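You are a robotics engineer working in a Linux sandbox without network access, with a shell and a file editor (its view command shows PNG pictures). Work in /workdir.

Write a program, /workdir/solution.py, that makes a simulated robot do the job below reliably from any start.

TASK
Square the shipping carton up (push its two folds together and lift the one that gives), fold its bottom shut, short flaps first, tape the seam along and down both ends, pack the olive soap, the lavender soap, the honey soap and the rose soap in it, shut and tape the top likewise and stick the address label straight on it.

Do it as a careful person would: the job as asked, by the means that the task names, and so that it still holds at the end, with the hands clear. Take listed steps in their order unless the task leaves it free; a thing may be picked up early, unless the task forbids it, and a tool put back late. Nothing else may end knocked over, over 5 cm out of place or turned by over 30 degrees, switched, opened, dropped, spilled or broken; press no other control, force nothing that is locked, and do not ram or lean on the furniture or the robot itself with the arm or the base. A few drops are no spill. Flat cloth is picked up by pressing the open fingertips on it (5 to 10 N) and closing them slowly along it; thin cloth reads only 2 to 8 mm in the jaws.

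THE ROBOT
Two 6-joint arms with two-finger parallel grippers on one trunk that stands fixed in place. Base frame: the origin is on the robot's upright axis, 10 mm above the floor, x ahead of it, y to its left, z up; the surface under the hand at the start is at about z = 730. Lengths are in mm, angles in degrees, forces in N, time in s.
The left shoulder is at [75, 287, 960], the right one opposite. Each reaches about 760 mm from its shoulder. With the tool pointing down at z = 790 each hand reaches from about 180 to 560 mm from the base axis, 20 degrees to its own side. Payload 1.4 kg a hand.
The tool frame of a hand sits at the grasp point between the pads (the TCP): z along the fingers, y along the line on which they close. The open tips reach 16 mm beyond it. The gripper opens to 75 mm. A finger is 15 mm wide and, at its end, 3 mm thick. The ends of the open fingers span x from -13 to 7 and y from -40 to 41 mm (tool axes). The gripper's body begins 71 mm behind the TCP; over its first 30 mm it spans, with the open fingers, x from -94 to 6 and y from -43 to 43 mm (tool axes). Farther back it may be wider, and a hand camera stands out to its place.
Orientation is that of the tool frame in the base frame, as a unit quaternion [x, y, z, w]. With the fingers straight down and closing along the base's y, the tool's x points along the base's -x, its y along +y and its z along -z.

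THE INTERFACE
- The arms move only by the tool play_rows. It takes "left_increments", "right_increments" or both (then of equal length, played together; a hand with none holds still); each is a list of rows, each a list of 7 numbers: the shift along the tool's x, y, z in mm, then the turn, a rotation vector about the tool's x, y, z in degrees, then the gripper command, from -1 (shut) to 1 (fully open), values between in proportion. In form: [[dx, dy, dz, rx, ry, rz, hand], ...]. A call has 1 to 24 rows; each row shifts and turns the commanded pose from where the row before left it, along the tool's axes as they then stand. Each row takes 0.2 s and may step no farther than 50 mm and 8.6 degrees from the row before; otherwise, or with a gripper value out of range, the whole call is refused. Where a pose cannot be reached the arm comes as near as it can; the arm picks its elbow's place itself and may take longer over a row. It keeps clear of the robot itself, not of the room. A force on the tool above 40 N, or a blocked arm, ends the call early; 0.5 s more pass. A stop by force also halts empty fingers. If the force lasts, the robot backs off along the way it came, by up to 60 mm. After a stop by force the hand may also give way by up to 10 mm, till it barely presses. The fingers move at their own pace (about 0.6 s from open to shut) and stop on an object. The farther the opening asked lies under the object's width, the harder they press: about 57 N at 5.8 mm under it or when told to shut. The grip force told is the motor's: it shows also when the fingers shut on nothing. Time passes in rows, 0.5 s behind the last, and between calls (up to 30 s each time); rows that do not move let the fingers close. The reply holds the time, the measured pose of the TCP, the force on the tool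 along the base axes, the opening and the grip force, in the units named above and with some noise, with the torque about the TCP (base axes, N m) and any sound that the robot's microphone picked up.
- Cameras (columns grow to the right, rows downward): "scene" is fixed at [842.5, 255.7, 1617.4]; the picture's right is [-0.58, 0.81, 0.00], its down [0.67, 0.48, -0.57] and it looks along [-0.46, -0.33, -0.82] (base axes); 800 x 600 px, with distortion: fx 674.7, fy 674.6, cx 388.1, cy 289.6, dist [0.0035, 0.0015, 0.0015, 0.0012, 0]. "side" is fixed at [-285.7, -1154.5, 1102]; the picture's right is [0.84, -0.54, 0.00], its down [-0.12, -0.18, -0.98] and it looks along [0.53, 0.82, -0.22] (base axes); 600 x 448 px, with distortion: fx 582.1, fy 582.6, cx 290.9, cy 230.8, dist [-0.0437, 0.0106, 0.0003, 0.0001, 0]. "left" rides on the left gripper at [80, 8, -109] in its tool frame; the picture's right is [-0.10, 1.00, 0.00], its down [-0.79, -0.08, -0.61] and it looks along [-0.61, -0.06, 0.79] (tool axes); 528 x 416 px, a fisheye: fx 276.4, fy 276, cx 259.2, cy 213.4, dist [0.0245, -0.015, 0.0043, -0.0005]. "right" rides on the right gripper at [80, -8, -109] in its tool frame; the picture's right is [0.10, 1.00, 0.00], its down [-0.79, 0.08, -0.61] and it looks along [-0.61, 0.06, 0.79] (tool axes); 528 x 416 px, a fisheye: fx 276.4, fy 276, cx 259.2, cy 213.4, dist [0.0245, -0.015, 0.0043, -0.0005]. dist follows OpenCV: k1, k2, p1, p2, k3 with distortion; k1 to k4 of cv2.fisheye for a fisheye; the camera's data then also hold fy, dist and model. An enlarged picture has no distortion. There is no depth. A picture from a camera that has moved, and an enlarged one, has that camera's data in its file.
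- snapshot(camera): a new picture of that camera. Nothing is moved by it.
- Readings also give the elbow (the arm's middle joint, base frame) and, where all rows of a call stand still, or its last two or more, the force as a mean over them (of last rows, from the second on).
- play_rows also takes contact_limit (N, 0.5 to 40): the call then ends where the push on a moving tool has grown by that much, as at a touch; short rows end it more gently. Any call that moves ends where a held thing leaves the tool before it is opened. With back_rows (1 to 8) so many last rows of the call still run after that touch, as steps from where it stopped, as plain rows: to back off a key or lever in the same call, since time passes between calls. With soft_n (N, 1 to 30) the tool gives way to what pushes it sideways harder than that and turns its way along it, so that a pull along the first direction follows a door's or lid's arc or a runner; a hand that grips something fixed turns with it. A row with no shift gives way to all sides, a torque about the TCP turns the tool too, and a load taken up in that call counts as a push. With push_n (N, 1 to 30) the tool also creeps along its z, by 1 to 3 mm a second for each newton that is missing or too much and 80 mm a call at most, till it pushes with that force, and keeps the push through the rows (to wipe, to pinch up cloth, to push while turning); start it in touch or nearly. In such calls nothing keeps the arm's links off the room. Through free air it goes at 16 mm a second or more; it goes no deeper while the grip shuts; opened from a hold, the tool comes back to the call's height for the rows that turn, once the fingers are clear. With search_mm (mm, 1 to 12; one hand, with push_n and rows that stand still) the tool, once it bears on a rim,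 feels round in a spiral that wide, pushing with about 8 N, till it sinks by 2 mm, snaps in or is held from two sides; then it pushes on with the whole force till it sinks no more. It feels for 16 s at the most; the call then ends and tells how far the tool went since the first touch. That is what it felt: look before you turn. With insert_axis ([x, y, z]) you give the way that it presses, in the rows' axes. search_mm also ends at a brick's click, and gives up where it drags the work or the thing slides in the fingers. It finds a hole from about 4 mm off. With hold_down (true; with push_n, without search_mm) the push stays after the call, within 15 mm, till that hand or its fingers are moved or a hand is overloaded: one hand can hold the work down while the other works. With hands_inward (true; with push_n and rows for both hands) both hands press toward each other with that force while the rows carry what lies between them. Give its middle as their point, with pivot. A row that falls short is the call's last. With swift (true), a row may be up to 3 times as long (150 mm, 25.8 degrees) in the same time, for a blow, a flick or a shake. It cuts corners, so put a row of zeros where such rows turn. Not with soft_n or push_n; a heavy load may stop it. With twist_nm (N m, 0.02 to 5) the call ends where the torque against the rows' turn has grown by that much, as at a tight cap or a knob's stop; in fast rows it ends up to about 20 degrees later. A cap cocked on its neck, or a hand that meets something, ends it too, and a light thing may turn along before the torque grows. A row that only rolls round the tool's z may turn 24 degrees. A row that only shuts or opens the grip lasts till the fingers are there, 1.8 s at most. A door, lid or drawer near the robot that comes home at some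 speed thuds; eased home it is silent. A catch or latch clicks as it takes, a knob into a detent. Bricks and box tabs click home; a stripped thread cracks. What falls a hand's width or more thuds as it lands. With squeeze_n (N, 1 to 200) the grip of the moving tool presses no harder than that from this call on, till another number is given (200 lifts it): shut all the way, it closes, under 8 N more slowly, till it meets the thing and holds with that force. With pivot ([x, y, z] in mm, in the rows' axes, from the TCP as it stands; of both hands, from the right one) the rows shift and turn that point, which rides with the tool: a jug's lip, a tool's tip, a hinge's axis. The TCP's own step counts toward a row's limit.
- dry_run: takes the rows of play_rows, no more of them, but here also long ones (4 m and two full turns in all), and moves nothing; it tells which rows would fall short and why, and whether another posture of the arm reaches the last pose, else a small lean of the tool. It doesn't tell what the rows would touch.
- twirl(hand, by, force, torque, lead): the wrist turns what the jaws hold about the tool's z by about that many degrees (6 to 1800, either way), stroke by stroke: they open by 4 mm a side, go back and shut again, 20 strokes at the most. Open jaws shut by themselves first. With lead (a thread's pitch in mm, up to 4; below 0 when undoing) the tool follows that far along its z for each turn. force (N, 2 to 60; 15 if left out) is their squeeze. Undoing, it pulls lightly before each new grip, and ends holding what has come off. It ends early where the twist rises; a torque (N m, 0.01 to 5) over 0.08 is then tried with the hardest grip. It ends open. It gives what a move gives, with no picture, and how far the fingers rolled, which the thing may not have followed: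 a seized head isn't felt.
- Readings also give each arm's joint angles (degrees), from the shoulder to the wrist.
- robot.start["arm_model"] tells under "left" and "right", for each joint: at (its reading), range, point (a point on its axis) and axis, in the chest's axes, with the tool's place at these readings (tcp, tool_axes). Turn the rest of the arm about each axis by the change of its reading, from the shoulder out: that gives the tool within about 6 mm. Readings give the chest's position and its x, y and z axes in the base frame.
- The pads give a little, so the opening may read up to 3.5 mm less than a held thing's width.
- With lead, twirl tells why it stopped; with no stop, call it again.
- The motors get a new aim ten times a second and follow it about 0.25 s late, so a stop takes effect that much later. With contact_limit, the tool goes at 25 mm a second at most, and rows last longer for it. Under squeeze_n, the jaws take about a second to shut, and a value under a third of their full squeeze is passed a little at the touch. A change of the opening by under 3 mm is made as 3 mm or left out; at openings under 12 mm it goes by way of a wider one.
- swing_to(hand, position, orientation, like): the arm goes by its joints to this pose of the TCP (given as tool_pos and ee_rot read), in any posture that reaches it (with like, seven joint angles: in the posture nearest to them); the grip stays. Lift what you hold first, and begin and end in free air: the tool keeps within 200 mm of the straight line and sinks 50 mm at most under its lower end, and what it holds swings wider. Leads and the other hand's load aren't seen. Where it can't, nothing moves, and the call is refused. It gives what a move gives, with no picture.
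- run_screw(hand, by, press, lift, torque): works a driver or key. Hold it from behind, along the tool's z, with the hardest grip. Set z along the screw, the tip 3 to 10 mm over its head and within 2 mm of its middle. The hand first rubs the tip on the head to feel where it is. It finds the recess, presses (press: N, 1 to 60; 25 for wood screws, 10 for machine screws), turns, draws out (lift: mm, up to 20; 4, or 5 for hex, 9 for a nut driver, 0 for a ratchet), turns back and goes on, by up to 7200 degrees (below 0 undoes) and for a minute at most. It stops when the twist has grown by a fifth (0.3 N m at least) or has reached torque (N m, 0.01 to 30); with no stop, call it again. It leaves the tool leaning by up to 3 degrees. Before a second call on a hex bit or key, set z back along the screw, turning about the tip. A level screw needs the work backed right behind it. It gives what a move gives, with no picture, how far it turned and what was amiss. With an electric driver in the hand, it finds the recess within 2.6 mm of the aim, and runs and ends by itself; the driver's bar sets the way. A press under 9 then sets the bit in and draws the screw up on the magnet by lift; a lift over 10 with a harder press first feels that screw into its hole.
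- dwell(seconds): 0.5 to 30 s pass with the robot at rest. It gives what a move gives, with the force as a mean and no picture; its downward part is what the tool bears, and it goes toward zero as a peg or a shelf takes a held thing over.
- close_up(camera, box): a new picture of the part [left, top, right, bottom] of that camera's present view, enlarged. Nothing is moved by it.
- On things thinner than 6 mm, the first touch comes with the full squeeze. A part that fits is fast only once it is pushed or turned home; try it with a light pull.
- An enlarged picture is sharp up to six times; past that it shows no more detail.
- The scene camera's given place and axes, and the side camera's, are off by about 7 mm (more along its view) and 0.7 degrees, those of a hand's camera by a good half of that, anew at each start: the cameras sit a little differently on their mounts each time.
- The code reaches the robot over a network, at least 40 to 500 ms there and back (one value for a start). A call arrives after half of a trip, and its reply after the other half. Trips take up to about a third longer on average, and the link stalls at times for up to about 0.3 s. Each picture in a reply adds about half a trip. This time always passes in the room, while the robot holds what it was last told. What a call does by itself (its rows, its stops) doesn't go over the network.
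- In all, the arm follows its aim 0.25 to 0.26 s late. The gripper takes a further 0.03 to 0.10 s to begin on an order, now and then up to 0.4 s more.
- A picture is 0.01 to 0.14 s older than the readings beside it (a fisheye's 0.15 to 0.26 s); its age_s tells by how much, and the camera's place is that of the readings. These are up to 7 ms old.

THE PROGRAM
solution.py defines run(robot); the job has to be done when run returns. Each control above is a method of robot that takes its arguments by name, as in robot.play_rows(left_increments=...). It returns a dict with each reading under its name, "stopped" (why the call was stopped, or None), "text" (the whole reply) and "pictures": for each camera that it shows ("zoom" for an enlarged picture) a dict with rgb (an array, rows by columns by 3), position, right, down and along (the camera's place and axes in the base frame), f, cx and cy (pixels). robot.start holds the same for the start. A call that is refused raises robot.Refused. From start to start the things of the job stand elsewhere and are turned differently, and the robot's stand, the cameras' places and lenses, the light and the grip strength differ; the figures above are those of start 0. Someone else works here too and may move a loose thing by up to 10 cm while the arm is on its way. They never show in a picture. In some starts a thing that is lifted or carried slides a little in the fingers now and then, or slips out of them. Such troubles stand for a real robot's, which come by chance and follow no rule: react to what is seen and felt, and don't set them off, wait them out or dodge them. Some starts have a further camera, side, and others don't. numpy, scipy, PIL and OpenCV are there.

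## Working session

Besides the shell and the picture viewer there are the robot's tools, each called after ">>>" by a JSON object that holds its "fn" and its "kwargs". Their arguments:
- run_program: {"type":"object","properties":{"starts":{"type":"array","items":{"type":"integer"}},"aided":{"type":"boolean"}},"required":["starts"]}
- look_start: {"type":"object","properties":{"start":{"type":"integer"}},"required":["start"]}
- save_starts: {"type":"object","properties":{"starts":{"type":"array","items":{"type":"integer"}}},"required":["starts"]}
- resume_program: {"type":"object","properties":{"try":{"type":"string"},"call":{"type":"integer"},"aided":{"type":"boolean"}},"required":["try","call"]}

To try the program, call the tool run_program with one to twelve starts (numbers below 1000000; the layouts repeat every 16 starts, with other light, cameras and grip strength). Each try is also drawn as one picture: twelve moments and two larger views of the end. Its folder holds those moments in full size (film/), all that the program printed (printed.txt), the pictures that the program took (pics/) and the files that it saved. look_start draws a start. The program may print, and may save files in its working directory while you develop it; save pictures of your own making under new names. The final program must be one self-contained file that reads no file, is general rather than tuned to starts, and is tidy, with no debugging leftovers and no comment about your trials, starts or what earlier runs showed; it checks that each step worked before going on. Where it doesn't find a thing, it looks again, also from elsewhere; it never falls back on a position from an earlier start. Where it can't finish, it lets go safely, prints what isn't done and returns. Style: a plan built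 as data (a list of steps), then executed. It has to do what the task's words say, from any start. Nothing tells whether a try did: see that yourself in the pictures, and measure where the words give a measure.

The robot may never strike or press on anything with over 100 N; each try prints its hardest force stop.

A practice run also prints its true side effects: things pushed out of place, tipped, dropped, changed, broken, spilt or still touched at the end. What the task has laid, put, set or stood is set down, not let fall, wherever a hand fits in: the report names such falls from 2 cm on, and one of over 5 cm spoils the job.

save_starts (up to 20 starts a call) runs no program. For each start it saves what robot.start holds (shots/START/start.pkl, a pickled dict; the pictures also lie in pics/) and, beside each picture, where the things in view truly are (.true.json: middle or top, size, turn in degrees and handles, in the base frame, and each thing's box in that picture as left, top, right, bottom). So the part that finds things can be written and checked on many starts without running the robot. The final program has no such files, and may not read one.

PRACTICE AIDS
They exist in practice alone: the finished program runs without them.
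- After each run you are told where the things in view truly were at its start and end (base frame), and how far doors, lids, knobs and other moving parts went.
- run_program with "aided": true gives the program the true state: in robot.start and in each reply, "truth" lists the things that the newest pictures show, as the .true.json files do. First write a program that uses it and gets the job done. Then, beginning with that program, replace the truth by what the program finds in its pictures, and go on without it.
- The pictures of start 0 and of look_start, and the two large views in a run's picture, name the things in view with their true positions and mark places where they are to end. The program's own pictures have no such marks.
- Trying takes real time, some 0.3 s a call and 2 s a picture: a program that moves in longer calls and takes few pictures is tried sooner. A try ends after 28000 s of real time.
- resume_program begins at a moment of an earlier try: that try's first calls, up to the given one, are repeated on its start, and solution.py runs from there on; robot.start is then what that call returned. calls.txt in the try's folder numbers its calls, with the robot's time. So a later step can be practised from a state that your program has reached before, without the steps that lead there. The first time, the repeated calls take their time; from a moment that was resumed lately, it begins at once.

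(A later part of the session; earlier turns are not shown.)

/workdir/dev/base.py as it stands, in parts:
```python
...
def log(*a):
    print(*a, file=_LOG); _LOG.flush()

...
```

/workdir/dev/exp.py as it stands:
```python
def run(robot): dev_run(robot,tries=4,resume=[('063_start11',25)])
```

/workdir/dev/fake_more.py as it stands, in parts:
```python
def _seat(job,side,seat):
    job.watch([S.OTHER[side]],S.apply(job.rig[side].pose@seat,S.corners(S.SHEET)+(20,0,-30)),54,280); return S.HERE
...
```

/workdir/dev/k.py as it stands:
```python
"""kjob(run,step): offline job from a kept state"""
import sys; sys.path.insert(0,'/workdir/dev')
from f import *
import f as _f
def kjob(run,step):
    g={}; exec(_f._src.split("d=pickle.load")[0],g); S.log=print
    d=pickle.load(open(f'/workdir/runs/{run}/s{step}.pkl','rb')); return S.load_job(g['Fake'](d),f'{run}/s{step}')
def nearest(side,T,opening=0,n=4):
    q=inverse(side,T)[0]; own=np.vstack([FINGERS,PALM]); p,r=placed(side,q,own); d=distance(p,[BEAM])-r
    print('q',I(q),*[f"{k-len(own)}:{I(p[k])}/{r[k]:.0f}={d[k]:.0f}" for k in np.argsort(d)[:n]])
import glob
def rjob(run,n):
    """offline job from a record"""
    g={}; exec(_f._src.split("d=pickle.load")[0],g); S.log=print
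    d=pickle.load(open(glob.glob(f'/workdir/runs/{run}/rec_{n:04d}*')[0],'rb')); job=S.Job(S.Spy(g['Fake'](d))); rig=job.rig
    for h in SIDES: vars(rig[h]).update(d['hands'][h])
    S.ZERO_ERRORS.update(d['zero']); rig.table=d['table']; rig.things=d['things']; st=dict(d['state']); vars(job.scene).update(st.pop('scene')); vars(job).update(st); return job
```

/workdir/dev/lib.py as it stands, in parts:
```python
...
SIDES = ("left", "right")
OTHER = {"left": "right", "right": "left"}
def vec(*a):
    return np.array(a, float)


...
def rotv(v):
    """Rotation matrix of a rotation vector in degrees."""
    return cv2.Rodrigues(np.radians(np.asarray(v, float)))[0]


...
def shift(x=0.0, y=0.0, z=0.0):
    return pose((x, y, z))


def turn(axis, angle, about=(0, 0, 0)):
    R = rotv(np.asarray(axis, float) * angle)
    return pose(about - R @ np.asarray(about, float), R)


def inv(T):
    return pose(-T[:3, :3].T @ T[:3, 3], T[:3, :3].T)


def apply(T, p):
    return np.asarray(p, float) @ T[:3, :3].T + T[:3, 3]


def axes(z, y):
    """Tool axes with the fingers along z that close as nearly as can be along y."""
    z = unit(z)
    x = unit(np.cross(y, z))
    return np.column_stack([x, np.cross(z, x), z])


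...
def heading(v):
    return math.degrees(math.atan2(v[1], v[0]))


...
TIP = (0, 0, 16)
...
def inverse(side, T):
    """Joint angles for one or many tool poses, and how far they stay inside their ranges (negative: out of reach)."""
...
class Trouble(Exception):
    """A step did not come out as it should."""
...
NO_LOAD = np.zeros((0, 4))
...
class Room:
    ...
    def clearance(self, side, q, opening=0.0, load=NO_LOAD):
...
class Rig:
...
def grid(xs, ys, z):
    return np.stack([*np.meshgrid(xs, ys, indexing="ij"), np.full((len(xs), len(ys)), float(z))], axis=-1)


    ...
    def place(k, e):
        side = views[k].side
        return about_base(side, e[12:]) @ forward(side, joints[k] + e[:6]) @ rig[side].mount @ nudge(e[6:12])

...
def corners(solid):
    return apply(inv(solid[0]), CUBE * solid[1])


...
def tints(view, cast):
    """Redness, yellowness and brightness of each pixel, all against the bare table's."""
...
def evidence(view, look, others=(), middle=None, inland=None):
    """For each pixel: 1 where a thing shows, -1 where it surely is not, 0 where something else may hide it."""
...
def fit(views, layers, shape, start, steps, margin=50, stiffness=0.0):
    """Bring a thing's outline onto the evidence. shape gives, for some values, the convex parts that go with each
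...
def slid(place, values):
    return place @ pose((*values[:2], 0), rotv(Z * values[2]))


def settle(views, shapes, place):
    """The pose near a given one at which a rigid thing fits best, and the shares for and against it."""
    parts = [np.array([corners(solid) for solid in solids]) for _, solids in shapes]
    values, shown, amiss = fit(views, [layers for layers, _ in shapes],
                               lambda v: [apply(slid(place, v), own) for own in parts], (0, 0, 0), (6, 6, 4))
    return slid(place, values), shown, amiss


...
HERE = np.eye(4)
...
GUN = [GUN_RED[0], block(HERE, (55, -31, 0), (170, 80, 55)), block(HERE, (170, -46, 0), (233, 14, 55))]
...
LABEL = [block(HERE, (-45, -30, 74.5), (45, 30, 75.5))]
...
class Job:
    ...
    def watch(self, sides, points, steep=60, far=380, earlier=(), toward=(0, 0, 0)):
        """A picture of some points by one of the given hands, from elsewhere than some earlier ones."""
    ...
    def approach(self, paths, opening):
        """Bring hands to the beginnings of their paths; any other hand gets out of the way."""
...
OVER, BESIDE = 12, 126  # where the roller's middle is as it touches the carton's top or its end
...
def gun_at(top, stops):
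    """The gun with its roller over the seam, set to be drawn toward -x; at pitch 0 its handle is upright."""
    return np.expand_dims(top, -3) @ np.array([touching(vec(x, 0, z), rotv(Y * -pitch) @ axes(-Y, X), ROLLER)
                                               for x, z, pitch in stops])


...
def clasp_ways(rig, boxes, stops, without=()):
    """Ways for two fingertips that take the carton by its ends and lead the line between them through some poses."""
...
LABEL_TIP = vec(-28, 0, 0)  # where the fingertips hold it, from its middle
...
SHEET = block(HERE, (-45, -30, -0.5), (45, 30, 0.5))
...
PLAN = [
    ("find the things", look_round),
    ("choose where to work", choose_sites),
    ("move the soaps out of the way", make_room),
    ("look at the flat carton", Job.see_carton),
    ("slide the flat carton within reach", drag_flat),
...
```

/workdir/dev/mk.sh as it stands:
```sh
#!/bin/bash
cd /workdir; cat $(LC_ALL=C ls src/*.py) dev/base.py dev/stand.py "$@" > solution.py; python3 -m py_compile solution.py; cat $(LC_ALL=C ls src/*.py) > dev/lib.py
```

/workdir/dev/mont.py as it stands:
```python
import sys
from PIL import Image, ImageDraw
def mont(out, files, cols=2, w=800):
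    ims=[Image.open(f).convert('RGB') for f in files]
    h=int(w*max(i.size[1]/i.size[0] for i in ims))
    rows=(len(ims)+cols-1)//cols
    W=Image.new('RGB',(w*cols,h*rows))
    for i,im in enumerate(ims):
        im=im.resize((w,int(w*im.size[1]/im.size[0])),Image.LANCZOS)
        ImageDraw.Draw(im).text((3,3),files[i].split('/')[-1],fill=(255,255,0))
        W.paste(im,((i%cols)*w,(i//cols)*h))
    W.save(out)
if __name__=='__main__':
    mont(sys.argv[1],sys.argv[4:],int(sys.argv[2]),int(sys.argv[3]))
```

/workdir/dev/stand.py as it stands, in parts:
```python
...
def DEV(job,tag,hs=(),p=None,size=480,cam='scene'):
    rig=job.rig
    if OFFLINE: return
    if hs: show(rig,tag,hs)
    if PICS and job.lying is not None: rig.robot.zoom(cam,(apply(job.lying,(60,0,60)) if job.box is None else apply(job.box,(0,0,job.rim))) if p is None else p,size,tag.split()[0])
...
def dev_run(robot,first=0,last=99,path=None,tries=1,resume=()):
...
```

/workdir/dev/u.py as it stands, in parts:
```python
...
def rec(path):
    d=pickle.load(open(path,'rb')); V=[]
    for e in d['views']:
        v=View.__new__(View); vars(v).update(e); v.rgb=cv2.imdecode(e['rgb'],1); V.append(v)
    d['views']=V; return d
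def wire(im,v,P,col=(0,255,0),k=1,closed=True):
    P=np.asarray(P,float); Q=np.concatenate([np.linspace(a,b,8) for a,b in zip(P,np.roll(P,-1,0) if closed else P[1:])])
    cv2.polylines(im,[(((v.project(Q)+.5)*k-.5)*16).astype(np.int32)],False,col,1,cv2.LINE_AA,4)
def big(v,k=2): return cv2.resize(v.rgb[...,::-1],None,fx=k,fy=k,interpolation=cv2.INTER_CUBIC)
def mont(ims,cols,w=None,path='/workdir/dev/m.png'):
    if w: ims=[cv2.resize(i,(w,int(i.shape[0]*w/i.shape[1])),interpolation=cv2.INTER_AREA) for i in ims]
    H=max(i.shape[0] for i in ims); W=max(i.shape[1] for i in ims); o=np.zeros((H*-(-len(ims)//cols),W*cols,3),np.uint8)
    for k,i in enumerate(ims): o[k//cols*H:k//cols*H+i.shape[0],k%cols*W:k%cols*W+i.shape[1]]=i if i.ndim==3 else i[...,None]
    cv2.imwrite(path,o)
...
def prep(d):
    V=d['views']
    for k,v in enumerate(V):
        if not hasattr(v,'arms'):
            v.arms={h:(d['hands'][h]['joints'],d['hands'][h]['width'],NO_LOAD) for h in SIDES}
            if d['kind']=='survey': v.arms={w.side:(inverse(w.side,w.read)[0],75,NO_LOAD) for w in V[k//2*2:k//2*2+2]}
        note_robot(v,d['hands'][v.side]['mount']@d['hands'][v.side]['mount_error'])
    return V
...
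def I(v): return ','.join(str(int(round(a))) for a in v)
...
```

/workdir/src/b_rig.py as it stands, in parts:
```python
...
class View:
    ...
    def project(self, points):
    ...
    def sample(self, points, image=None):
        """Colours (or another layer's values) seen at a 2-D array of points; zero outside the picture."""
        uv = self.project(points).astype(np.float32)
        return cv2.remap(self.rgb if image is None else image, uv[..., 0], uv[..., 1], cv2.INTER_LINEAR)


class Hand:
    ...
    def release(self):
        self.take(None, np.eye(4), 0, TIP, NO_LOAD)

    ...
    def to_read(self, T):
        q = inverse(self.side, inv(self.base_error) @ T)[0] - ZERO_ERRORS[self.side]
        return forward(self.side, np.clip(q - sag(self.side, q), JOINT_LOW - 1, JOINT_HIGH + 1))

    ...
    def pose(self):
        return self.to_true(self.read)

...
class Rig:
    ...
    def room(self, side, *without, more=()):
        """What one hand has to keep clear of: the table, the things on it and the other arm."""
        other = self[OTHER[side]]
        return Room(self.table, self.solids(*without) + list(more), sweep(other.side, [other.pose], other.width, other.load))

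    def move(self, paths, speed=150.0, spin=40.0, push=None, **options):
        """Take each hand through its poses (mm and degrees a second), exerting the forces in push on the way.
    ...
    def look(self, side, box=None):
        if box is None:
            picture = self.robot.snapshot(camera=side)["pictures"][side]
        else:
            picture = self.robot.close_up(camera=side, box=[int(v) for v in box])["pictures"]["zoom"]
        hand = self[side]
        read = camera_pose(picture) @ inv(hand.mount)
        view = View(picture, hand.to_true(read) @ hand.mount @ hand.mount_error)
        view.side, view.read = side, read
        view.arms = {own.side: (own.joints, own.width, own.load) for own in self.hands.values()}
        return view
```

```bash
cd /workdir
cat src/j_label.py; awk '/^#25/{p=1} p' runs/073_start82/log.txt | head -12 | cut -c1-160; ls runs/073_start82 | grep "rec_07[345]"
```

```text
# ---------------------------------------------------------------- the label

LABEL_TIP = vec(-28, 0, 0)  # where the fingertips hold it, from its middle
PINCHES = np.array(list(product(range(-45, 46, 15), (1, -1), (5, 15, 25, 35))))  # skew, way, dip
LABEL_BALLS = np.array([(x, y, 0, 18) for x in (-25, 0, 25) for y in (-15, 15)], float)
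SHEET = block(HERE, (-45, -30, -0.5), (45, 30, 0.5))
DABBING = ON_TOP[::3]
DABS = [(x, y * (-1)**k) for k, x in enumerate((36, 12, -12, -36)) for y in (-20, 0, 20)]
LABEL_SPOTS = np.array([turn(Z, way) @ shift(x, y) for way, x, y in product((0, 180), (-25, 0), (-38, 38))])


def label_grasp(skew, way, dip):
    """The tool on the label's free end, one finger above and one below it."""
    return touching(LABEL_TIP, rotv(Z * skew) @ axes(X * cs(dip) - Z * sn(dip), way * Z))


def peel_ways(feeder):
    """For each pinch, the way to the label's free end and off the feeder with it."""
    stops = feeder @ np.array([shift(x, 0, 75 + z) for x, z in ((-50, 0), (0, 0), (-80, 8), (-90, 50))])
    return np.array([stops @ label_grasp(*pinch) for pinch in PINCHES])


def lay_ways(top):
    """For each pinch and spot, the way that lays the label on the carton, its far end first, and leaves it."""
    stops = top @ LABEL_SPOTS[:, None] @ [shift(x, 0, z) for x, z in ((14, 80), (14, 42), (4, 24), (0, 4), (-30, 8), (-45, 50))]
    return np.array([stops @ label_grasp(skew, way, 32) for skew, way, _ in PINCHES])


def label_ways(job, box):
    """The hand that takes the label, its ways off the feeder and onto the carton, and where the label is to lie."""
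    rig, top = job.rig, box @ shift(0, 0, job.rim + 4)
    peels, lays = peel_ways(job.scene["label"]), lay_ways(top)
    room = Room(rig.table, rig.solids("label", "carton") + carton_solids(box, job.rim, job.flaps))
    marks = np.array([np.minimum(room.ease(side, peels, 30)[:, None], Room(rig.table, rig.solids("carton"))
                                 .ease(side, np.concatenate(lays), 12).reshape(lays.shape[:2])) for side in SIDES])
    check(marks.max() > 8, "no hand has a clear way to the label")
    dislike = np.abs(PINCHES) @ (0.1, 0, 0.1)
    side, k, spot = np.unravel_index(np.where(marks < 8, -999, marks - dislike[:, None]).argmax(), marks.shape)
    if box is job.box: log('  label', SIDES[side], PINCHES[k], spot, round(marks[side, k, spot]))
    return SIDES[side], peels[k], lays[k, spot], top @ LABEL_SPOTS[spot]


def clear_feeder(job):
    """Slide the shut carton aside where it blocks the way to the label."""
    rig, middle = job.rig, (0, 0, 60)
    job.see("label")
    with suppress(Trouble):
        label_ways(job, job.box)
        return
    boxes = sites(rig, range(340, 501, 20), range(-380, 121, 25), range(-100, -49, 10))
    feeder = [block(job.scene["label"], (-300, -60, 0), (0, 60, 75))]
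    dislike = (wanting(np.min([space(rig, [blend(job.box, box, s) for box in boxes], BOX_BODY) for s in (0.5, 1)], axis=0), 12, 40)
               + wanting(job.scene.inland(carried(boxes, BOX_BODY)).min(1), 0, 30)
               + 2 * wanting(distance(carried(boxes, BOX_BODY), feeder).min(1), -30, 50)
               + np.linalg.norm((boxes - job.box)[:, :2] * (100, 100, 0, 1), axis=(1, 2)) / 40)

    def rehearse(box):
        label_ways(job, box)
        clasp_ways(rig, *shove_way(job.box, box, middle))

    site = first_workable(boxes, dislike, rehearse, "label the carton")
    clasp(job, *shove_way(job.box, site, middle))
    job.box = site
    job.see_carton()


def label_slip(job, side, seat):
    """See, by the other hand's camera, how far the label has slid and turned in the fingers."""
    flat, across = job.rig[side].pose @ seat, unit(np.cross(Z, seat[2, :3]))
    droop, views = 4 - math.degrees(math.asin(seat[2, 2])), []

    def sheet(values):
        return apply(flat @ turn(across, values[3], LABEL_TIP) @ slid(pose(LABEL_TIP), values), corners(SHEET) - LABEL_TIP)

    for _ in range(3):
        view = job.watch([OTHER[side]], sheet((30, 0, 0, droop)), 66, 280, views, 0.5 * flat[:3, 0])
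        views.append(view)
        values, shown, amiss = fit([view], [[evidence(view, paper_look)]], lambda v: [[sheet(v)]], (0, 0, 0, droop),
                                   (3, 3, 4, 5), stiffness=vec(3, 3, 20, 1))
        record(job, 'seat', [view], flat=flat, across=across, got=values)
        log('  label slip', I(values), round(droop), round(shown, 2), round(amiss, 2))
        if shown > 0.25 and amiss < 0.15:
            return slid(pose(LABEL_TIP), values) @ pose(-LABEL_TIP)
    job.rig[side].release()
    raise Trouble("the label is not in the fingers")


def dab_ways(spot, places):
    """A fingertip's poses over the label and at some places on it, for many attitudes of the hand."""
    return spot @ np.array([shift(*places[0], 50)] + [shift(x, y) for x, y in places]) @ DABBING[:, None]


def pin_label(job, side, spot):
    """Hold the laid end of the label down; tells the pose from which the hand came."""
    rig = job.rig
    over, on = rig.room(side, "carton").choose(side, dab_ways(spot, [(28, 0)]), "the label", dislike=30 * DABBING[:, 2, 2])
    rig.grip({side: 0})
    rig.travel(side, over)
    rig.move({side: on}, speed=40)
    rig.move({side: on}, push={side: (-4 * Z, TIP)})
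    return over


def peel_label(job):
    """Draw the label off the feeder; tells the hand, the label's pose in it, and its way and spot on the carton."""
    rig = job.rig
    clear_feeder(job)
    side, peel, lay, spot = label_ways(job, job.box)
    job.approach({side: peel}, 30)
    rig.move({side: peel[1]}, speed=50)
    rig.grip({side: 0})
    DEV(job, 'shut', [side], peel[1][:3, 3], 260)
    rig.move({side: peel[2:]}, speed=40)
    rig[side].take("label", inv(label_grasp(0, 1, 0)), 0, (0, 0, 0), LABEL_BALLS)
    return side, inv(peel[1]) @ job.scene["label"] @ shift(0, 0, 75), inv(spot) @ lay, inv(job.box) @ spot


def stick_label(job):
    """Lay the label on the carton and draw the fingers out from under it."""
    rig = job.rig
    if job.label is not None:
        return
    if not any(rig[side].holds for side in SIDES):
        job.peeled = peel_label(job)
    side, seat, lay, spot = job.peeled
    spot, other = job.box @ spot, OTHER[side]
    lay = spot @ inv(label_slip(job, side, seat)) @ lay
    job.free(other, lay)
    rig.travel(side, lay[0])
    rig.move({side: lay[1:4]}, speed=40)
    rig[side].release()
    job.label, away = spot, {side: lay[5]}
    with suppress(Trouble):
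        away[other] = pin_label(job, other, spot)
    DEV(job, 'laid', (), spot[:3, 3], 260)
    rig.grip({side: 12})
    rig.move({side: lay[4]}, speed=30)
    rig.ease_off(*SIDES)
    rig.move(away, speed=60)


def see_label(job):
    """Find the label on the carton."""
    view = job.watch(SIDES, apply(job.label, corners(SHEET)), 70, 280)
    job.label, shown, _ = settle([view], [([evidence(view, paper_look)], [SHEET])], job.label)
    record(job, 'stuck', [view]); log('  stuck', rel(job.box, job.label), round(shown, 2))
    check(shown > 0.6, "the label is not on the carton")


def smooth_label(job):
    rig = job.rig
    see_label(job)
    ways = dab_ways(job.label, DABS)
    side, k = job.either_hand(ways[:, (0, 1, -1)], "the label", 0, 30 * DABBING[:, 2, 2])
    job.approach({side: ways[k]}, 0)
    rig.move({side: [shift(0, 0, up) @ T for T in ways[k, 1:] for up in (10, 0, 0, 0, 0, 10)]}, speed=120,
             push={side: (np.outer((0, 0, 4, 4, 0, 0) * len(DABS), -Z), TIP)})
    rig.move({side: shift(0, 0, 50) @ ways[k, -1]})
    see_label(job)
    check(abs(wrap(heading((inv(job.box) @ job.label)[:, 0]), 180)) < 8, "the label is not straight")
#25 [730] 1339s stick the label on
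  [733] label l d 0,2,0 q 99/0
  label left [ 0  1 15] 0 22
  label left [ 0  1 15] 0 22
[739] shut |l 562,113,815 e0,-1,2 1d F0,-1,1 M4,-1,-1 w0.3
  label slip 0,0,0,19 19 0.0 0.0
  label slip 0,0,0,19 19 0.0 0.0
  label slip 0,0,0,19 19 0.0 0.0
TROUBLE [751] the label is not in the fingers @stick_label
  [759] carton r 483,-162,-49 d 3,1,-1 a 90,72,90,70 true 90,90,90,90 sh 90/87 q 90/4
  [763] label l d -87,-15,44 q 38/21
  [766] label l d 211,-158,-15 q 27/0
rec_0733_label.pkl
rec_0745_seat.pkl
rec_0748_seat.pkl
rec_0751_seat.pkl
rec_0759_carton.pkl
```

```bash
cd /workdir; cat > /tmp/e.py <<'E'
import sys; sys.path.insert(0,'dev'); from ed import *
sub('b_rig','''        view.arms = {own.side: (own.joints, own.width, own.load) for own in self.hands.values()}''','''        view.arms = {own.side: (own.joints, own.width, NO_LOAD if own.holds == "label" else own.load)
                     for own in self.hands.values()}''')
E
python3 /tmp/e.py; dev/mk.sh dev/exp.py; cat > dev/t21.py <<'E'
from u import *
ims=[]
for f in sorted(glob.glob('/workdir/runs/073*/rec_*_seat.pkl')):
    d=rec(f); v=d['views'][0]; v.arms={s:(a[0],a[1],NO_LOAD) for s,a in v.arms.items()}; prep(d); v.tints=tints(v,d['state']['scene']['casts'][v.side]); flat,across=d['flat'],d['across']
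    sheet=lambda values:apply(flat @ turn(across, values[3], LABEL_TIP) @ slid(pose(LABEL_TIP), values), corners(SHEET) - LABEL_TIP)
    e=evidence(v, paper_look); values, shown, amiss = fit([v], [[e]], lambda v: [[sheet(v)]], (0, 0, 0, d['got'][3]),(3, 3, 4, 5), stiffness=vec(3, 3, 20, 1))
    print(f[14:34],I(values),round(shown,2),round(amiss,2)); im=(big(v,1)*(0.5+0.5*v.clear[...,None])).astype(np.uint8); wire(im,v,sheet(values)[[0,2,6,4]]); u,w=v.project(sheet(values).mean(0)).astype(int); ims.append(im[max(w-70,0):w+70,max(u-80,0):u+80])
mont(ims,7,160)
E
cd dev; python3 t21.py
```

```text
073_start82/rec_0745 0,3,0,19 0.68 0.0
073_start82/rec_0748 -1,3,0,19 0.6 0.0
073_start82/rec_0751 -1,3,0,19 0.62 0.0
073_start84/rec_0653 3,3,0,29 0.66 0.0
073_start84/rec_0656 12,4,0,30 0.67 0.0
073_start84/rec_0659 3,3,0,29 0.69 0.0
073_start84/rec_0682 37,60,0,79 0.59 0.38
073_start85/rec_0730 1,-1,0,42 0.6 0.0
073_start85/rec_0733 0,-1,0,42 0.59 0.01
073_start85/rec_0736 2,2,0,40 0.54 0.0
073_start92/rec_0690 0,2,0,20 0.62 0.01
073_start92/rec_0693 1,2,0,20 0.63 0.0
073_start92/rec_0696 0,1,0,20 0.55 0.03
```

View /workdir/dev/m.png

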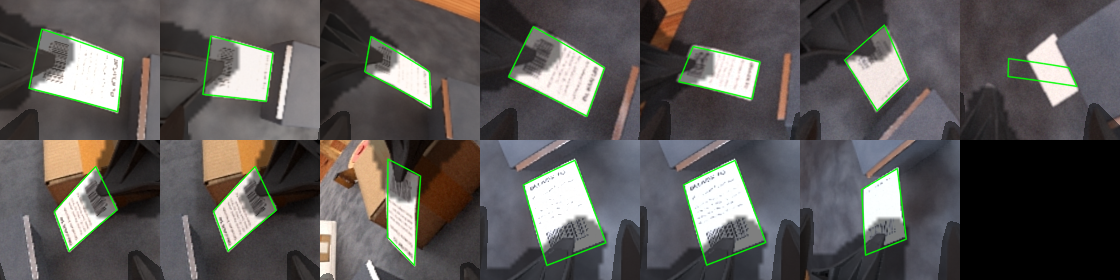

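```bash
cd /workdir; cat > /tmp/e.py <<'E'
import sys; sys.path.insert(0,'dev'); from ed import *
sub('j_label','''    job.rig[side].release()
    raise Trouble("the label is not in the fingers")
''','''    view = job.watch([OTHER[side]], apply(job.scene["label"], corners(LABEL[0])), 68, 330)
    if settle([view], [([evidence(view, paper_look)], LABEL)], job.scene["label"])[1] > 0.6:
        job.rig[side].release()
        raise Trouble("the label has stayed on the feeder")
    return HERE
''')
E
python3 /tmp/e.py; for s in 86 89 95; do awk '/^#11/{p=1} p' runs/073_start$s/log.txt | grep -v "heard: rip" | head -15 | cut -c1-130; done; grep -h "^29[01] \|^28[89] " runs/073_start86/calls.txt | cut -c1-200; python3 dev/mont.py dev/m.png 3 420 $(for s in 86 89 95; do ls runs/073_start$s/film/* | tail -2 | head -1; done)
```

```text
#11 [258] 453s tape the bottom
  [262] gun r d 0,-1,0 q 96/1
  dock -30,0,40 3 23
  [265] gun r d 2,1,0 q 87/2
  [271] gun r d 2,-2,0 q 88/1
  [275] gun r d -2,0,0 q 81/1
  [279] held -28,10,8 q 61/0
  [286] held -32,12,7 q 62/0
   roller -6,0,-1 at 126,-12,-15
  [290] heard: snap, thud / stopped in row 10 (right hand): the held thing left the tool
TROUBLE [290] stopped in row 10 (right hand): the held thing left the tool; the commanded pose is now the measured one @tape>draw>
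  [302] carton r 479,-102,-52 d -14,3,3 a 88,58,90,58 true 89,53,89,53 sh 88/87 q 73/3
  [305] gun r d 11,-175,-30 q 14/14
  [308] gun r d -158,-113,-60 q 7/1
  weak gun 0.06 0.01
#11 [212] 376s tape the bottom
  [216] gun r d 1,0,0 q 84/0
  dock -60,-90,30 3 22
  [219] gun r d 0,1,0 q 85/2
  [225] gun r d 0,2,0 q 86/2
  [229] gun r d -2,-1,0 q 87/1
  [233] held -28,20,8 q 71/0
  [240] held 22,16,8 q 63/0
   roller -5,2,3 at 126,-12,-15
  [244] heard: snap, thud / stopped in row 10 (right hand): the held thing left the tool
TROUBLE [244] stopped in row 10 (right hand): the held thing left the tool; the commanded pose is now the measured one @tape>draw>
  [256] carton r 486,-109,-52 d -12,7,6 a 90,66,90,52 true 87,53,87,53 sh 88/90 q 77/2
  [259] gun r d 177,-88,-48 q 16/30
  [262] gun r d -128,-82,-62 q 30/1
TROUBLE [275] no hand can turn the tape gun @tape>take_gun>slide_gun
#11 [242] 432s tape the bottom
  [246] gun r d 1,1,0 q 86/0
  [249] gun r d 0,-1,1 q 89/1
  [253] held -16,24,11 q 75/0
  [258] heard: thud / stopped in row 15 (right hand): the held thing left the tool
TROUBLE [258] stopped in row 15 (right hand): the held thing left the tool; the commanded pose is now the measured one @tape>trave
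  [270] carton r 416,-179,-55 d -12,0,0 a 90,64,86,50 true 88,53,88,53 sh 86/89 q 87/4
  [273] gun r d -142,25,33 q 11/9
  [277] gun r d 78,125,-8 q 30/25
  weak gun 0.33 0.14
TROUBLE [290] the gun is not to be seen @tape>take_gun>see
  [298] carton r 416,-178,-55 d 0,0,0 a 90,58,88,52 true 88,53,88,53 sh 86/89 q 87/4
  [301] gun r d -130,65,22 q 15/5
  [305] gun r d 81,133,-12 q 28/20
  weak gun 0.3 0.1
288 508.9 s play_rows
289 509.1 s close_up
290 512.3 s play_rows
291 512.4 s close_up
```

View /workdir/dev/m.png

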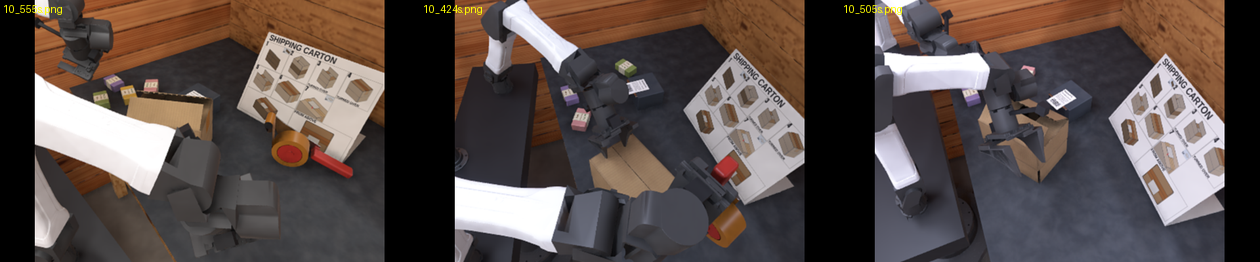

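```bash
cd /workdir/dev; cat > t22.py <<'E'
from u import *
ims=[]
for r,n0 in ((86,290),(89,244),(95,258)):
    fs=sorted(glob.glob(f'/workdir/runs/073_start{r}/rec_*_gun.pkl')); d=rec(fs[0]); print(r,'home',I(d['place'][:3,3]),round(heading(d['place'][:,0])),'table',round(d['table']),'leaf',I(d['state']['scene']['places']['leaflet'][:2,3]))
    fs=[f for f in fs if int(f.split('rec_')[1][:4])>n0]
    d=rec(fs[-1]); print({k:v for k,v in d['allT']['red tape gun'].items() if k not in('name','box')})
    for f in fs[:2]: ims.append(big(rec(f)['views'][-1],1))
    ims.append(cv2.imread(sorted(glob.glob(f'/workdir/runs/073_start{r}/*scene_fail.png'))[0]))
mont(ims,3,400)
E
python3 t22.py
```

```text
86 home 477,-591,737 -3 table 737 leaf 853,-277
{'centre': [740.0, -433.0, 786.0], 'size': [307.0, 125.0, 58.0], 'yaw': 117.0, 'tilt': 90, 'foot_top_z': [672.0, 899.0], 'handles': [[782.0, -516.0, 768.0]], 'n': 361}
89 home 551,-358,742 26 table 742 leaf 876,55
{'centre': [780.0, -349.0, 770.0], 'size': [307.0, 125.0, 58.0], 'yaw': -176.0, 'tilt': 0, 'foot_top_z': [741.0, 799.0], 'handles': [[872.0, -325.0, 770.0]], 'n': 296}
95 home 430,-610,745 25 table 745 leaf 811,-379
{'centre': [224.0, -716.0, 772.0], 'size': [307.0, 125.0, 58.0], 'yaw': 80.0, 'tilt': 175, 'foot_top_z': [730.0, 813.0], 'handles': [[191.0, -805.0, 765.0]], 'n': 329}
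```

View /workdir/dev/m.png

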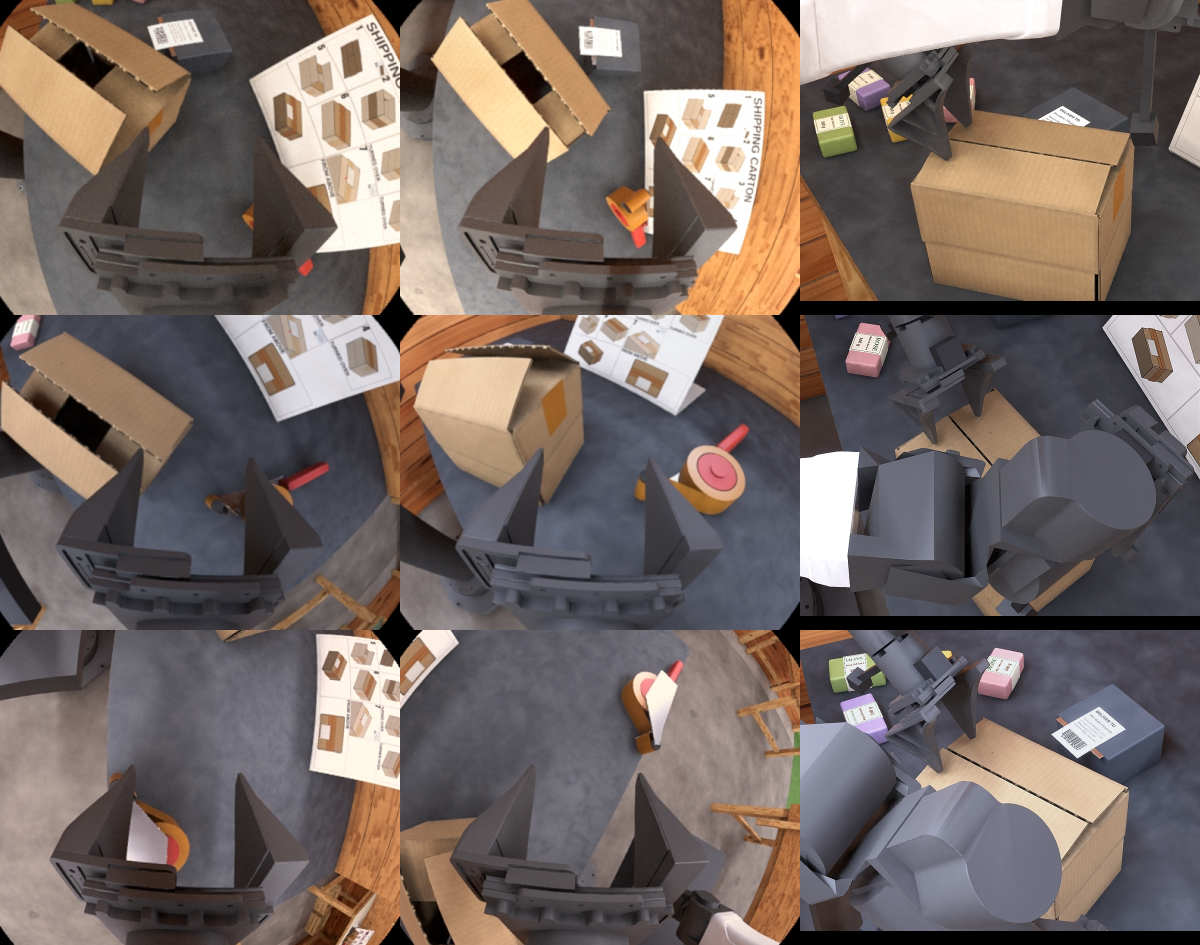

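```bash
cd /workdir; grep -H "TROUBLE.*left the tool" runs/*/log.txt | sed 's/runs.//; s/.log.txt:TROUBLE//; s/the held thing.*@//' | cut -c1-150; echo; for r in $(ls runs | cut -c1-3 | uniq | awk '$1>=50'); do echo -n "$r:$(ls -d runs/${r}_* | wc -l)/$(cat runs/${r}_*/log.txt | grep -c 'heard: snap') "; done; echo; grep -H "held -\?[0-9]" runs/0[5-7]*/log.txt | sed 's/runs.//; s/.log.txt: *//; s/ q.*//' | awk '{split($1,a,"[");split($3,b,","); if(a[1]==p && (b[1]-x>25||x-b[1]>25|| b[2]-y>25||y-b[2]>25)&&(a[2]+0-n<30)) print $0," from",x,y; p=a[1];x=b[1];y=b[2];n=a[2]+0}'; grep -n "grip(" src/i_soap.py; cat > dev/t23.py <<'E'
from k import *
for r,n in (('073_start86',286),('073_start89',240),('073_start92',None)):
    n=n or int(sorted(glob.glob(f'/workdir/runs/{r}/rec*held*'))[1].split('rec_')[1][:4]); job=rjob(r,n); top=job.box@shift(0,0,job.rim+4); h=job.rig['right']
    for T in gun_at(top,[(BESIDE - 3, -10, -15), (110, 10, 0),(10,12,15)])@inv(h.held):
        q=inverse('right',h.to_read(T))[0]; print(r,I(q),I(T[:3,3]),round(float(job.rig.room('right','carton').clearance('right',inverse('right',T)[0],22,h.load))))
E
cd dev; python3 t23.py
```

```text
048_start11 stopped in row 10 (left hand): the held thing left the tool; the commanded pose is now the measured one
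065_start53 [103] stopped in row 3 (left hand): make_room>shift_soap>take_soap>move
073_start80 [71] stopped in row 4 (left hand): make_room>shift_soap>carry_soap>leave_soap>travel>swing>move>play
073_start84 [386] stopped in row 3 (left hand): pack>carry_soap>move>play
073_start86 [290] stopped in row 10 (right hand): tape>draw>move>play
073_start89 [244] stopped in row 10 (right hand): tape>draw>move>play
073_start92 [489] stopped in row 3 (left hand): pack>carry_soap>move>play
073_start95 [258] stopped in row 15 (right hand): tape>travel>swing>move>play

050:1/0 051:3/4 052:1/1 053:1/1 054:1/0 055:1/0 056:1/0 057:1/0 058:1/0 059:3/0 060:1/0 061:1/0 062:3/1 063:1/1 064:1/0 065:8/8 066:1/0 067:1/0 068:12/26 069:2/0 070:1/0 071:1/0 072:1/0 073:10/11 
065_start62[337] held -25,91,13  from -19 -15
065_start63[284] held 62,29,4  from -9 19
068_start73[344] held -9,12,4  from 38 9
068_start73[364] held 69,35,8  from -10 15
073_start84[289] held 51,-8,14  from 25 -11
073_start84[581] held 61,2,15  from 5 -5
073_start89[240] held 22,16,8  from -28 20
073_start91[268] held -5,9,7  from 44 -22
073_start91[294] held 36,-10,9  from -5 9
073_start92[620] held -19,29,12  from -30 0
43:    rig.grip({side: 75})
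53:    rig.grip({side: 0}, squeeze=35)
72:    rig.grip({side: 62})
073_start86 -10,26,77,15,42,-8 602,-279,1068 106
073_start86 -1,12,87,13,29,-16 568,-230,1103 113
073_start86 25,-3,105,6,0,-18 483,-108,1108 39
073_start89 -12,26,75,21,46,-7 600,-291,1073 106
073_start89 -3,13,85,19,33,-14 568,-241,1108 113
073_start89 22,-3,103,12,4,-16 487,-115,1112 38
073_start92 -19,23,81,24,50,-14 573,-348,1065 108
073_start92 -11,8,93,21,37,-20 542,-296,1100 114
073_start92 16,-11,113,13,7,-20 465,-168,1104 37
```

```bash
cd /workdir
grep -h "dock" runs/073_start{80,91,94}/log.txt | head -5; cd dev; cat > t22.py <<'E'
from u import *
ims=[]
for r,n0 in ((86,290),(89,244),(95,258)):
    fs=[f for f in sorted(glob.glob(f'/workdir/runs/073_start{r}/rec_*_gun.pkl')) if int(f.split('rec_')[1][:4])>n0]; c=[]
    for f in fs:
        d=rec(f); v=prep(d)[-1]; p=vec(*rec(fs[-1])['allT']['red tape gun']['centre']); e=v.place[:3,3]; A=axes(p-e,np.cross(p-e,Z))@rotv(Z*90); o=np.linspace(-170,170,400)
        P=p+grid(o,o,0).swapaxes(0,1)@A.T; c.append((v.sample(P,v.clear)[100:300,100:300].mean()/np.linalg.norm(p-e),v.sample(P)[...,::-1]))
    c.sort(key=lambda a:-a[0]); ims+=[a[1] for a in c[:1]]
mont(ims,3,400)
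E
python3 t22.py
```

```text
  dock 0,-90,20 4 4
```

View /workdir/dev/m.png

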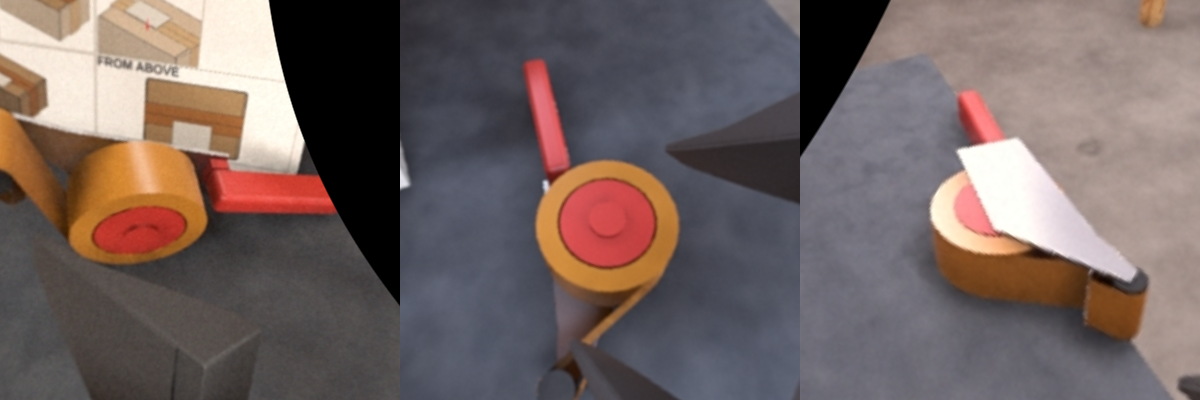

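```bash
cd /workdir
cat src/ab_room.py | sed -n '/^def bulk/,/def route/p'; for s in 80 82; do awk '/^#12/{p=1} /^#13/{p=0} p' runs/073_start$s/log.txt | grep "clasp\|carton [lr]" | cut -c1-125; done; grep -B2 "no longer under" runs/073_start82/log.txt | cut -c1-80
```

```text
def bulk(side, q, opening, load):
    return placed(side, q, opened(JAWS, opening, FIST, load))


def sweep(side, poses, opening, load=NO_LOAD, margin=0):
    """An arm's balls at some poses: their centres where they truly are and where the robot reckons, and their radii."""
    q = inverse(side, np.array(poses))[0]
    centres, radii = bulk(side, [q, q - ZERO_ERRORS[side]], opening, load)
    return centres.reshape(2, -1, 3), np.tile(radii + margin, len(q))


def hidden(eyes, points, centres, radii):
    """Whether a ball lies between each eye and each point."""
    line = points - eyes[..., None, :]
    off = centres - eyes[..., None, :]
    length = (line**2).sum(-1)[..., None]
    both = line @ np.swapaxes(off, -1, -2)
    s = np.clip(both / length, 0, 1)
    return ((off**2).sum(-1)[..., None, :] - 2 * s * both + s * s * length < radii**2).any(-1)


def distance(points, solids):
    """How far points lie outside the nearest of the solids (negative: inside)."""
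    least = np.full(np.shape(points)[:-1], 999.0)
    for inside, half in solids:
        d = np.abs(apply(inside, points)) - half
        least = np.minimum(least, np.linalg.norm(np.maximum(d, 0), axis=-1) + np.minimum(d.max(-1), 0))
    return least


def off_body(points, radii):
    """How far an arm's balls stay outside the zone that the robot keeps free round its beam."""
    return (distance(points, [BEAM_CORE]) - 30 - np.maximum(radii, 22)).min(-1)


def lattice(low, high, gap=45):
    return np.array(list(product(*(np.linspace(a, b, 2 + int((b - a) / gap)) for a, b in zip(low, high)))))


def carried(poses, points):
    """Points given in the axes of a pose, at each of many poses."""
    poses = np.asarray(poses)
    return np.asarray(points, float) @ np.swapaxes(poses[..., :3, :3], -1, -2) + poses[..., None, :3, 3]


class Room:
    """The obstacles round one arm, and the force that its fingertips are to exert among them."""

    def __init__(self, table, solids, other=None, push=None):
        self.table, self.solids, self.other, self.push = table, solids, other, push

    def clearance(self, side, q, opening=0.0, load=NO_LOAD):
        own = opened(FINGERS, opening, PALM, load)
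        points, radii = placed(side, q, own)
        least = (distance(points, self.solids) - radii).min(-1)
        # The table's height is known better than the rest, and the fingertips may touch it.
        least = np.minimum(least, 3 * (points[..., 16:, 2] - radii[16:] - self.table).min(-1))
        # The robot keeps the posture that is asked for off itself, not the one that results.
        asked = (q if self.push is None else leaned(side, q, [(self.push, TIP)])) - ZERO_ERRORS[side]
        least = np.minimum(least, off_body(*placed(side, asked, own)))
        if self.other is not None:
            for posture, others in zip((q, asked), self.other[0]):
                points, radii = bulk(side, posture, opening, load)
                gaps = (cdist(points.reshape(-1, 3), others) - self.other[1]).min(1)
                least = np.minimum(least, (gaps.reshape(points.shape[:-1]) - radii).min(-1))
        return least

    def ease(self, side, paths, opening=0.0, load=NO_LOAD):
        """A mark for each path, from its least clearance and joint margin; one over zero can be gone."""
        q, margin = inverse(side, np.asarray(paths))
        marks = 1.5 * margin.min(-1)
        fit = marks > 0
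        if fit.any():
            both = np.stack([marks[fit], self.clearance(side, q[fit], opening, load).min(-1)])
            marks[fit] = np.minimum(both, 18).min(0) + 0.1 * np.minimum(both, 30).min(0) + 0.02 * np.minimum(both, 50).sum(0)
        return marks

    def choose(self, side, paths, what, opening=0.0, load=NO_LOAD, dislike=0.0, judged=slice(None)):
        """The easiest of some paths, judged by all or some of their poses."""
        paths = np.asarray(paths)
        marks = self.ease(side, paths[:, judged], opening, load)
        if marks.max() < 1:
            raise Trouble(f"the {side} hand has no clear way to {what}")
        return paths[np.where(marks < 1, -999, marks - dislike).argmax()]

    def route(self, side, start, end, opening, load):
[332] clasp |l 369,-66,850 e0,14,-20 6d F-3,14,1 M2,-1,6 w0.0 |r 372,-316,846 e17,-25,-11 10d F3,-13,0 M2,1,-12 w0.0
  [339] carton r 424,-189,-86 d -1,-1,0 a 90,90,90,90 true 90,90,90,90 sh 87/89 q 88/2
[346] clasp |l 459,-78,905 e0,-6,19 5d F-4,3,10 M-6,14,4 w0.0 |r 464,-299,906 e1,2,21 5d F-6,-5,11 M0,2,5 w0.0
  [353] carton r 461,-173,-83 d -14,21,3 a 90,90,90,90 true 90,90,90,90 sh 90/89 q 87/1
  [365] carton r 444,-175,-82 d 0,-17,1 a 90,70,90,60 true 90,90,90,90 sh 90/89 q 82/3
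[372] clasp |l 477,-62,905 e5,-7,20 6d F-3,1,8 M-14,1,1 w0.0 |r 492,-279,906 e1,3,22 5d F-5,-2,10 M4,-1,5 w0.0
  [379] carton r 469,-160,-81 d -11,9,1 a 90,70,90,60 true ?,90,90,90 sh 90/89 q 82/3
  [391] carton r 467,-164,-78 d 4,-2,2 a 90,70,90,62 true 90,90,90,90 sh 90/89 q 79/3
[398] clasp |l 369,-67,849 e5,15,-23 7d F-1,12,1 M6,-1,1 w0.0 |r 379,-319,849 e9,-9,-6 4d F1,-13,-2 M3,4,-13 w0.0
  [405] carton r 425,-188,-85 d -2,1,1 a 90,70,90,62 true 90,90,90,90 sh 90/89 q 93/2
[411] clasp |l 459,-77,905 e0,-7,19 5d F-3,2,8 M-7,3,4 w0.0 |r 467,-296,906 e1,2,21 5d F-5,-3,10 M4,-3,1 w0.0
  [418] carton r 460,-171,-81 d -14,19,4 a 90,70,90,62 true 90,90,90,90 sh 90/89 q 86/1
  [430] carton r 448,-170,-81 d -3,-12,0 a 90,70,90,62 true 90,90,90,90 sh 90/89 q 81/3
[437] clasp |l 479,-56,905 e5,-7,20 6d F-2,0,9 M-6,7,0 w0.0 |r 495,-275,906 e0,2,22 5d F-6,-2,10 M4,-2,6 w0.0
  [444] carton r 472,-157,-80 d -9,9,1 a 90,70,90,62 true ?,90,90,90 sh 90/89 q 81/3
[347] clasp |l 429,-42,851 e0,9,-8 3d F-4,12,1 M-2,-6,10 w0.0 |r 430,-290,847 e18,-23,-8 9d F1,-12,1 M5,-2,-9 w0.0
  [354] carton l 480,-170,-84 d 4,-5,2 a 90,90,90,90 true 90,90,?,90 sh 86/87 q 74/2
[361] clasp |l 508,-57,906 e-1,-5,19 5d F-4,2,8 M-9,2,1 w0.0 |r 524,-277,906 e0,2,20 5d F-7,-3,10 M-1,3,2 w0.0
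  [368] carton r 517,-144,-77 d -22,22,7 a 90,90,90,90 true 90,90,90,90 sh 90/87 q 92/1
  [380] carton r 500,-155,-80 d 7,-19,-3 a 92,90,92,90 true 90,90,90,90 sh 90/87 q 89/1
[386] clasp |l 521,-22,875 e-1,14,-13 5d F-6,13,1 M-4,-3,2 w0.0 |r 548,-267,875 e14,-24,-13 9d F-2,-11,-1 M0,-6,-10 w0.0
  [393] carton l 518,-158,-81 d 7,0,-1 a 92,90,92,90 true 90,90,?,? sh 90/87 q 85/3
  dock 0,30,30 3 23
  [247] gun r d 2,0,0 q 57/16
TROUBLE [247] the gun is no longer under the hand @tape>take_gun>slide_gun>grip_
--
  dock 0,30,30 3 22
  [262] gun r d 4,1,0 q 57/15
TROUBLE [262] the gun is no longer under the hand @tape>take_gun>slide_gun>grip_
```

```bash
cd /workdir; cat > dev/exp_t.py <<'E'
def clasp(job, boxes, stops):
    rig, paths = job.rig, clasp_ways(job.rig, boxes, stops)
    along = np.array([stops[0], *stops, stops[-1]])[:, :3, 0]
    job.approach(paths, 0); B=inv(job.box); roll=len(stops)>3
    if roll:
        for s in SIDES: log(s,'z',I(100*(B@paths[s][1])[:3,2]),'x',I(100*(B@paths[s][1])[:3,0]),'q',I(inverse(s,paths[s][1])[0]))
    for part, force, speed in ((1, 0, 40), (1, 9, 20), *[(k, 9, 60) for k in range(2,len(stops)+1)], (-2, 0, 40), (-1, 0, 80)):
        pushes = {side: (s * force * along[part], TIP) for side, s in zip(SIDES, (1, -1))}
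        poses = {side: path[part].copy() for side, path in paths.items()}
        for side in SIDES:
            poses[side][..., :3, 3] += pushes[side][0] / 3
        rig.move(poses, speed=speed, spin=30, push=pushes)
        if roll:
            log(part,force,'want',I(apply(B@paths['left'][part],TIP)),*[f"|{s[0]} {I(apply(B@rig[s].pose,TIP))} F{I(B[:3,:3]@rig[s].force)}" for s in SIDES])
            if force: DEV(job,'c',(),stops[0][:3,3],450,'side' if 'side' in rig.robot.cams else 'scene')
def run(robot):
    dev_run(robot,tries=1,last=13,resume=[('068_start64',12)])
E
dev/mk.sh dev/exp_t.py; ls runs/068_start64/pics | head -4
```

```text
000_left.json
000_left.png
000_right.json
000_right.png
```

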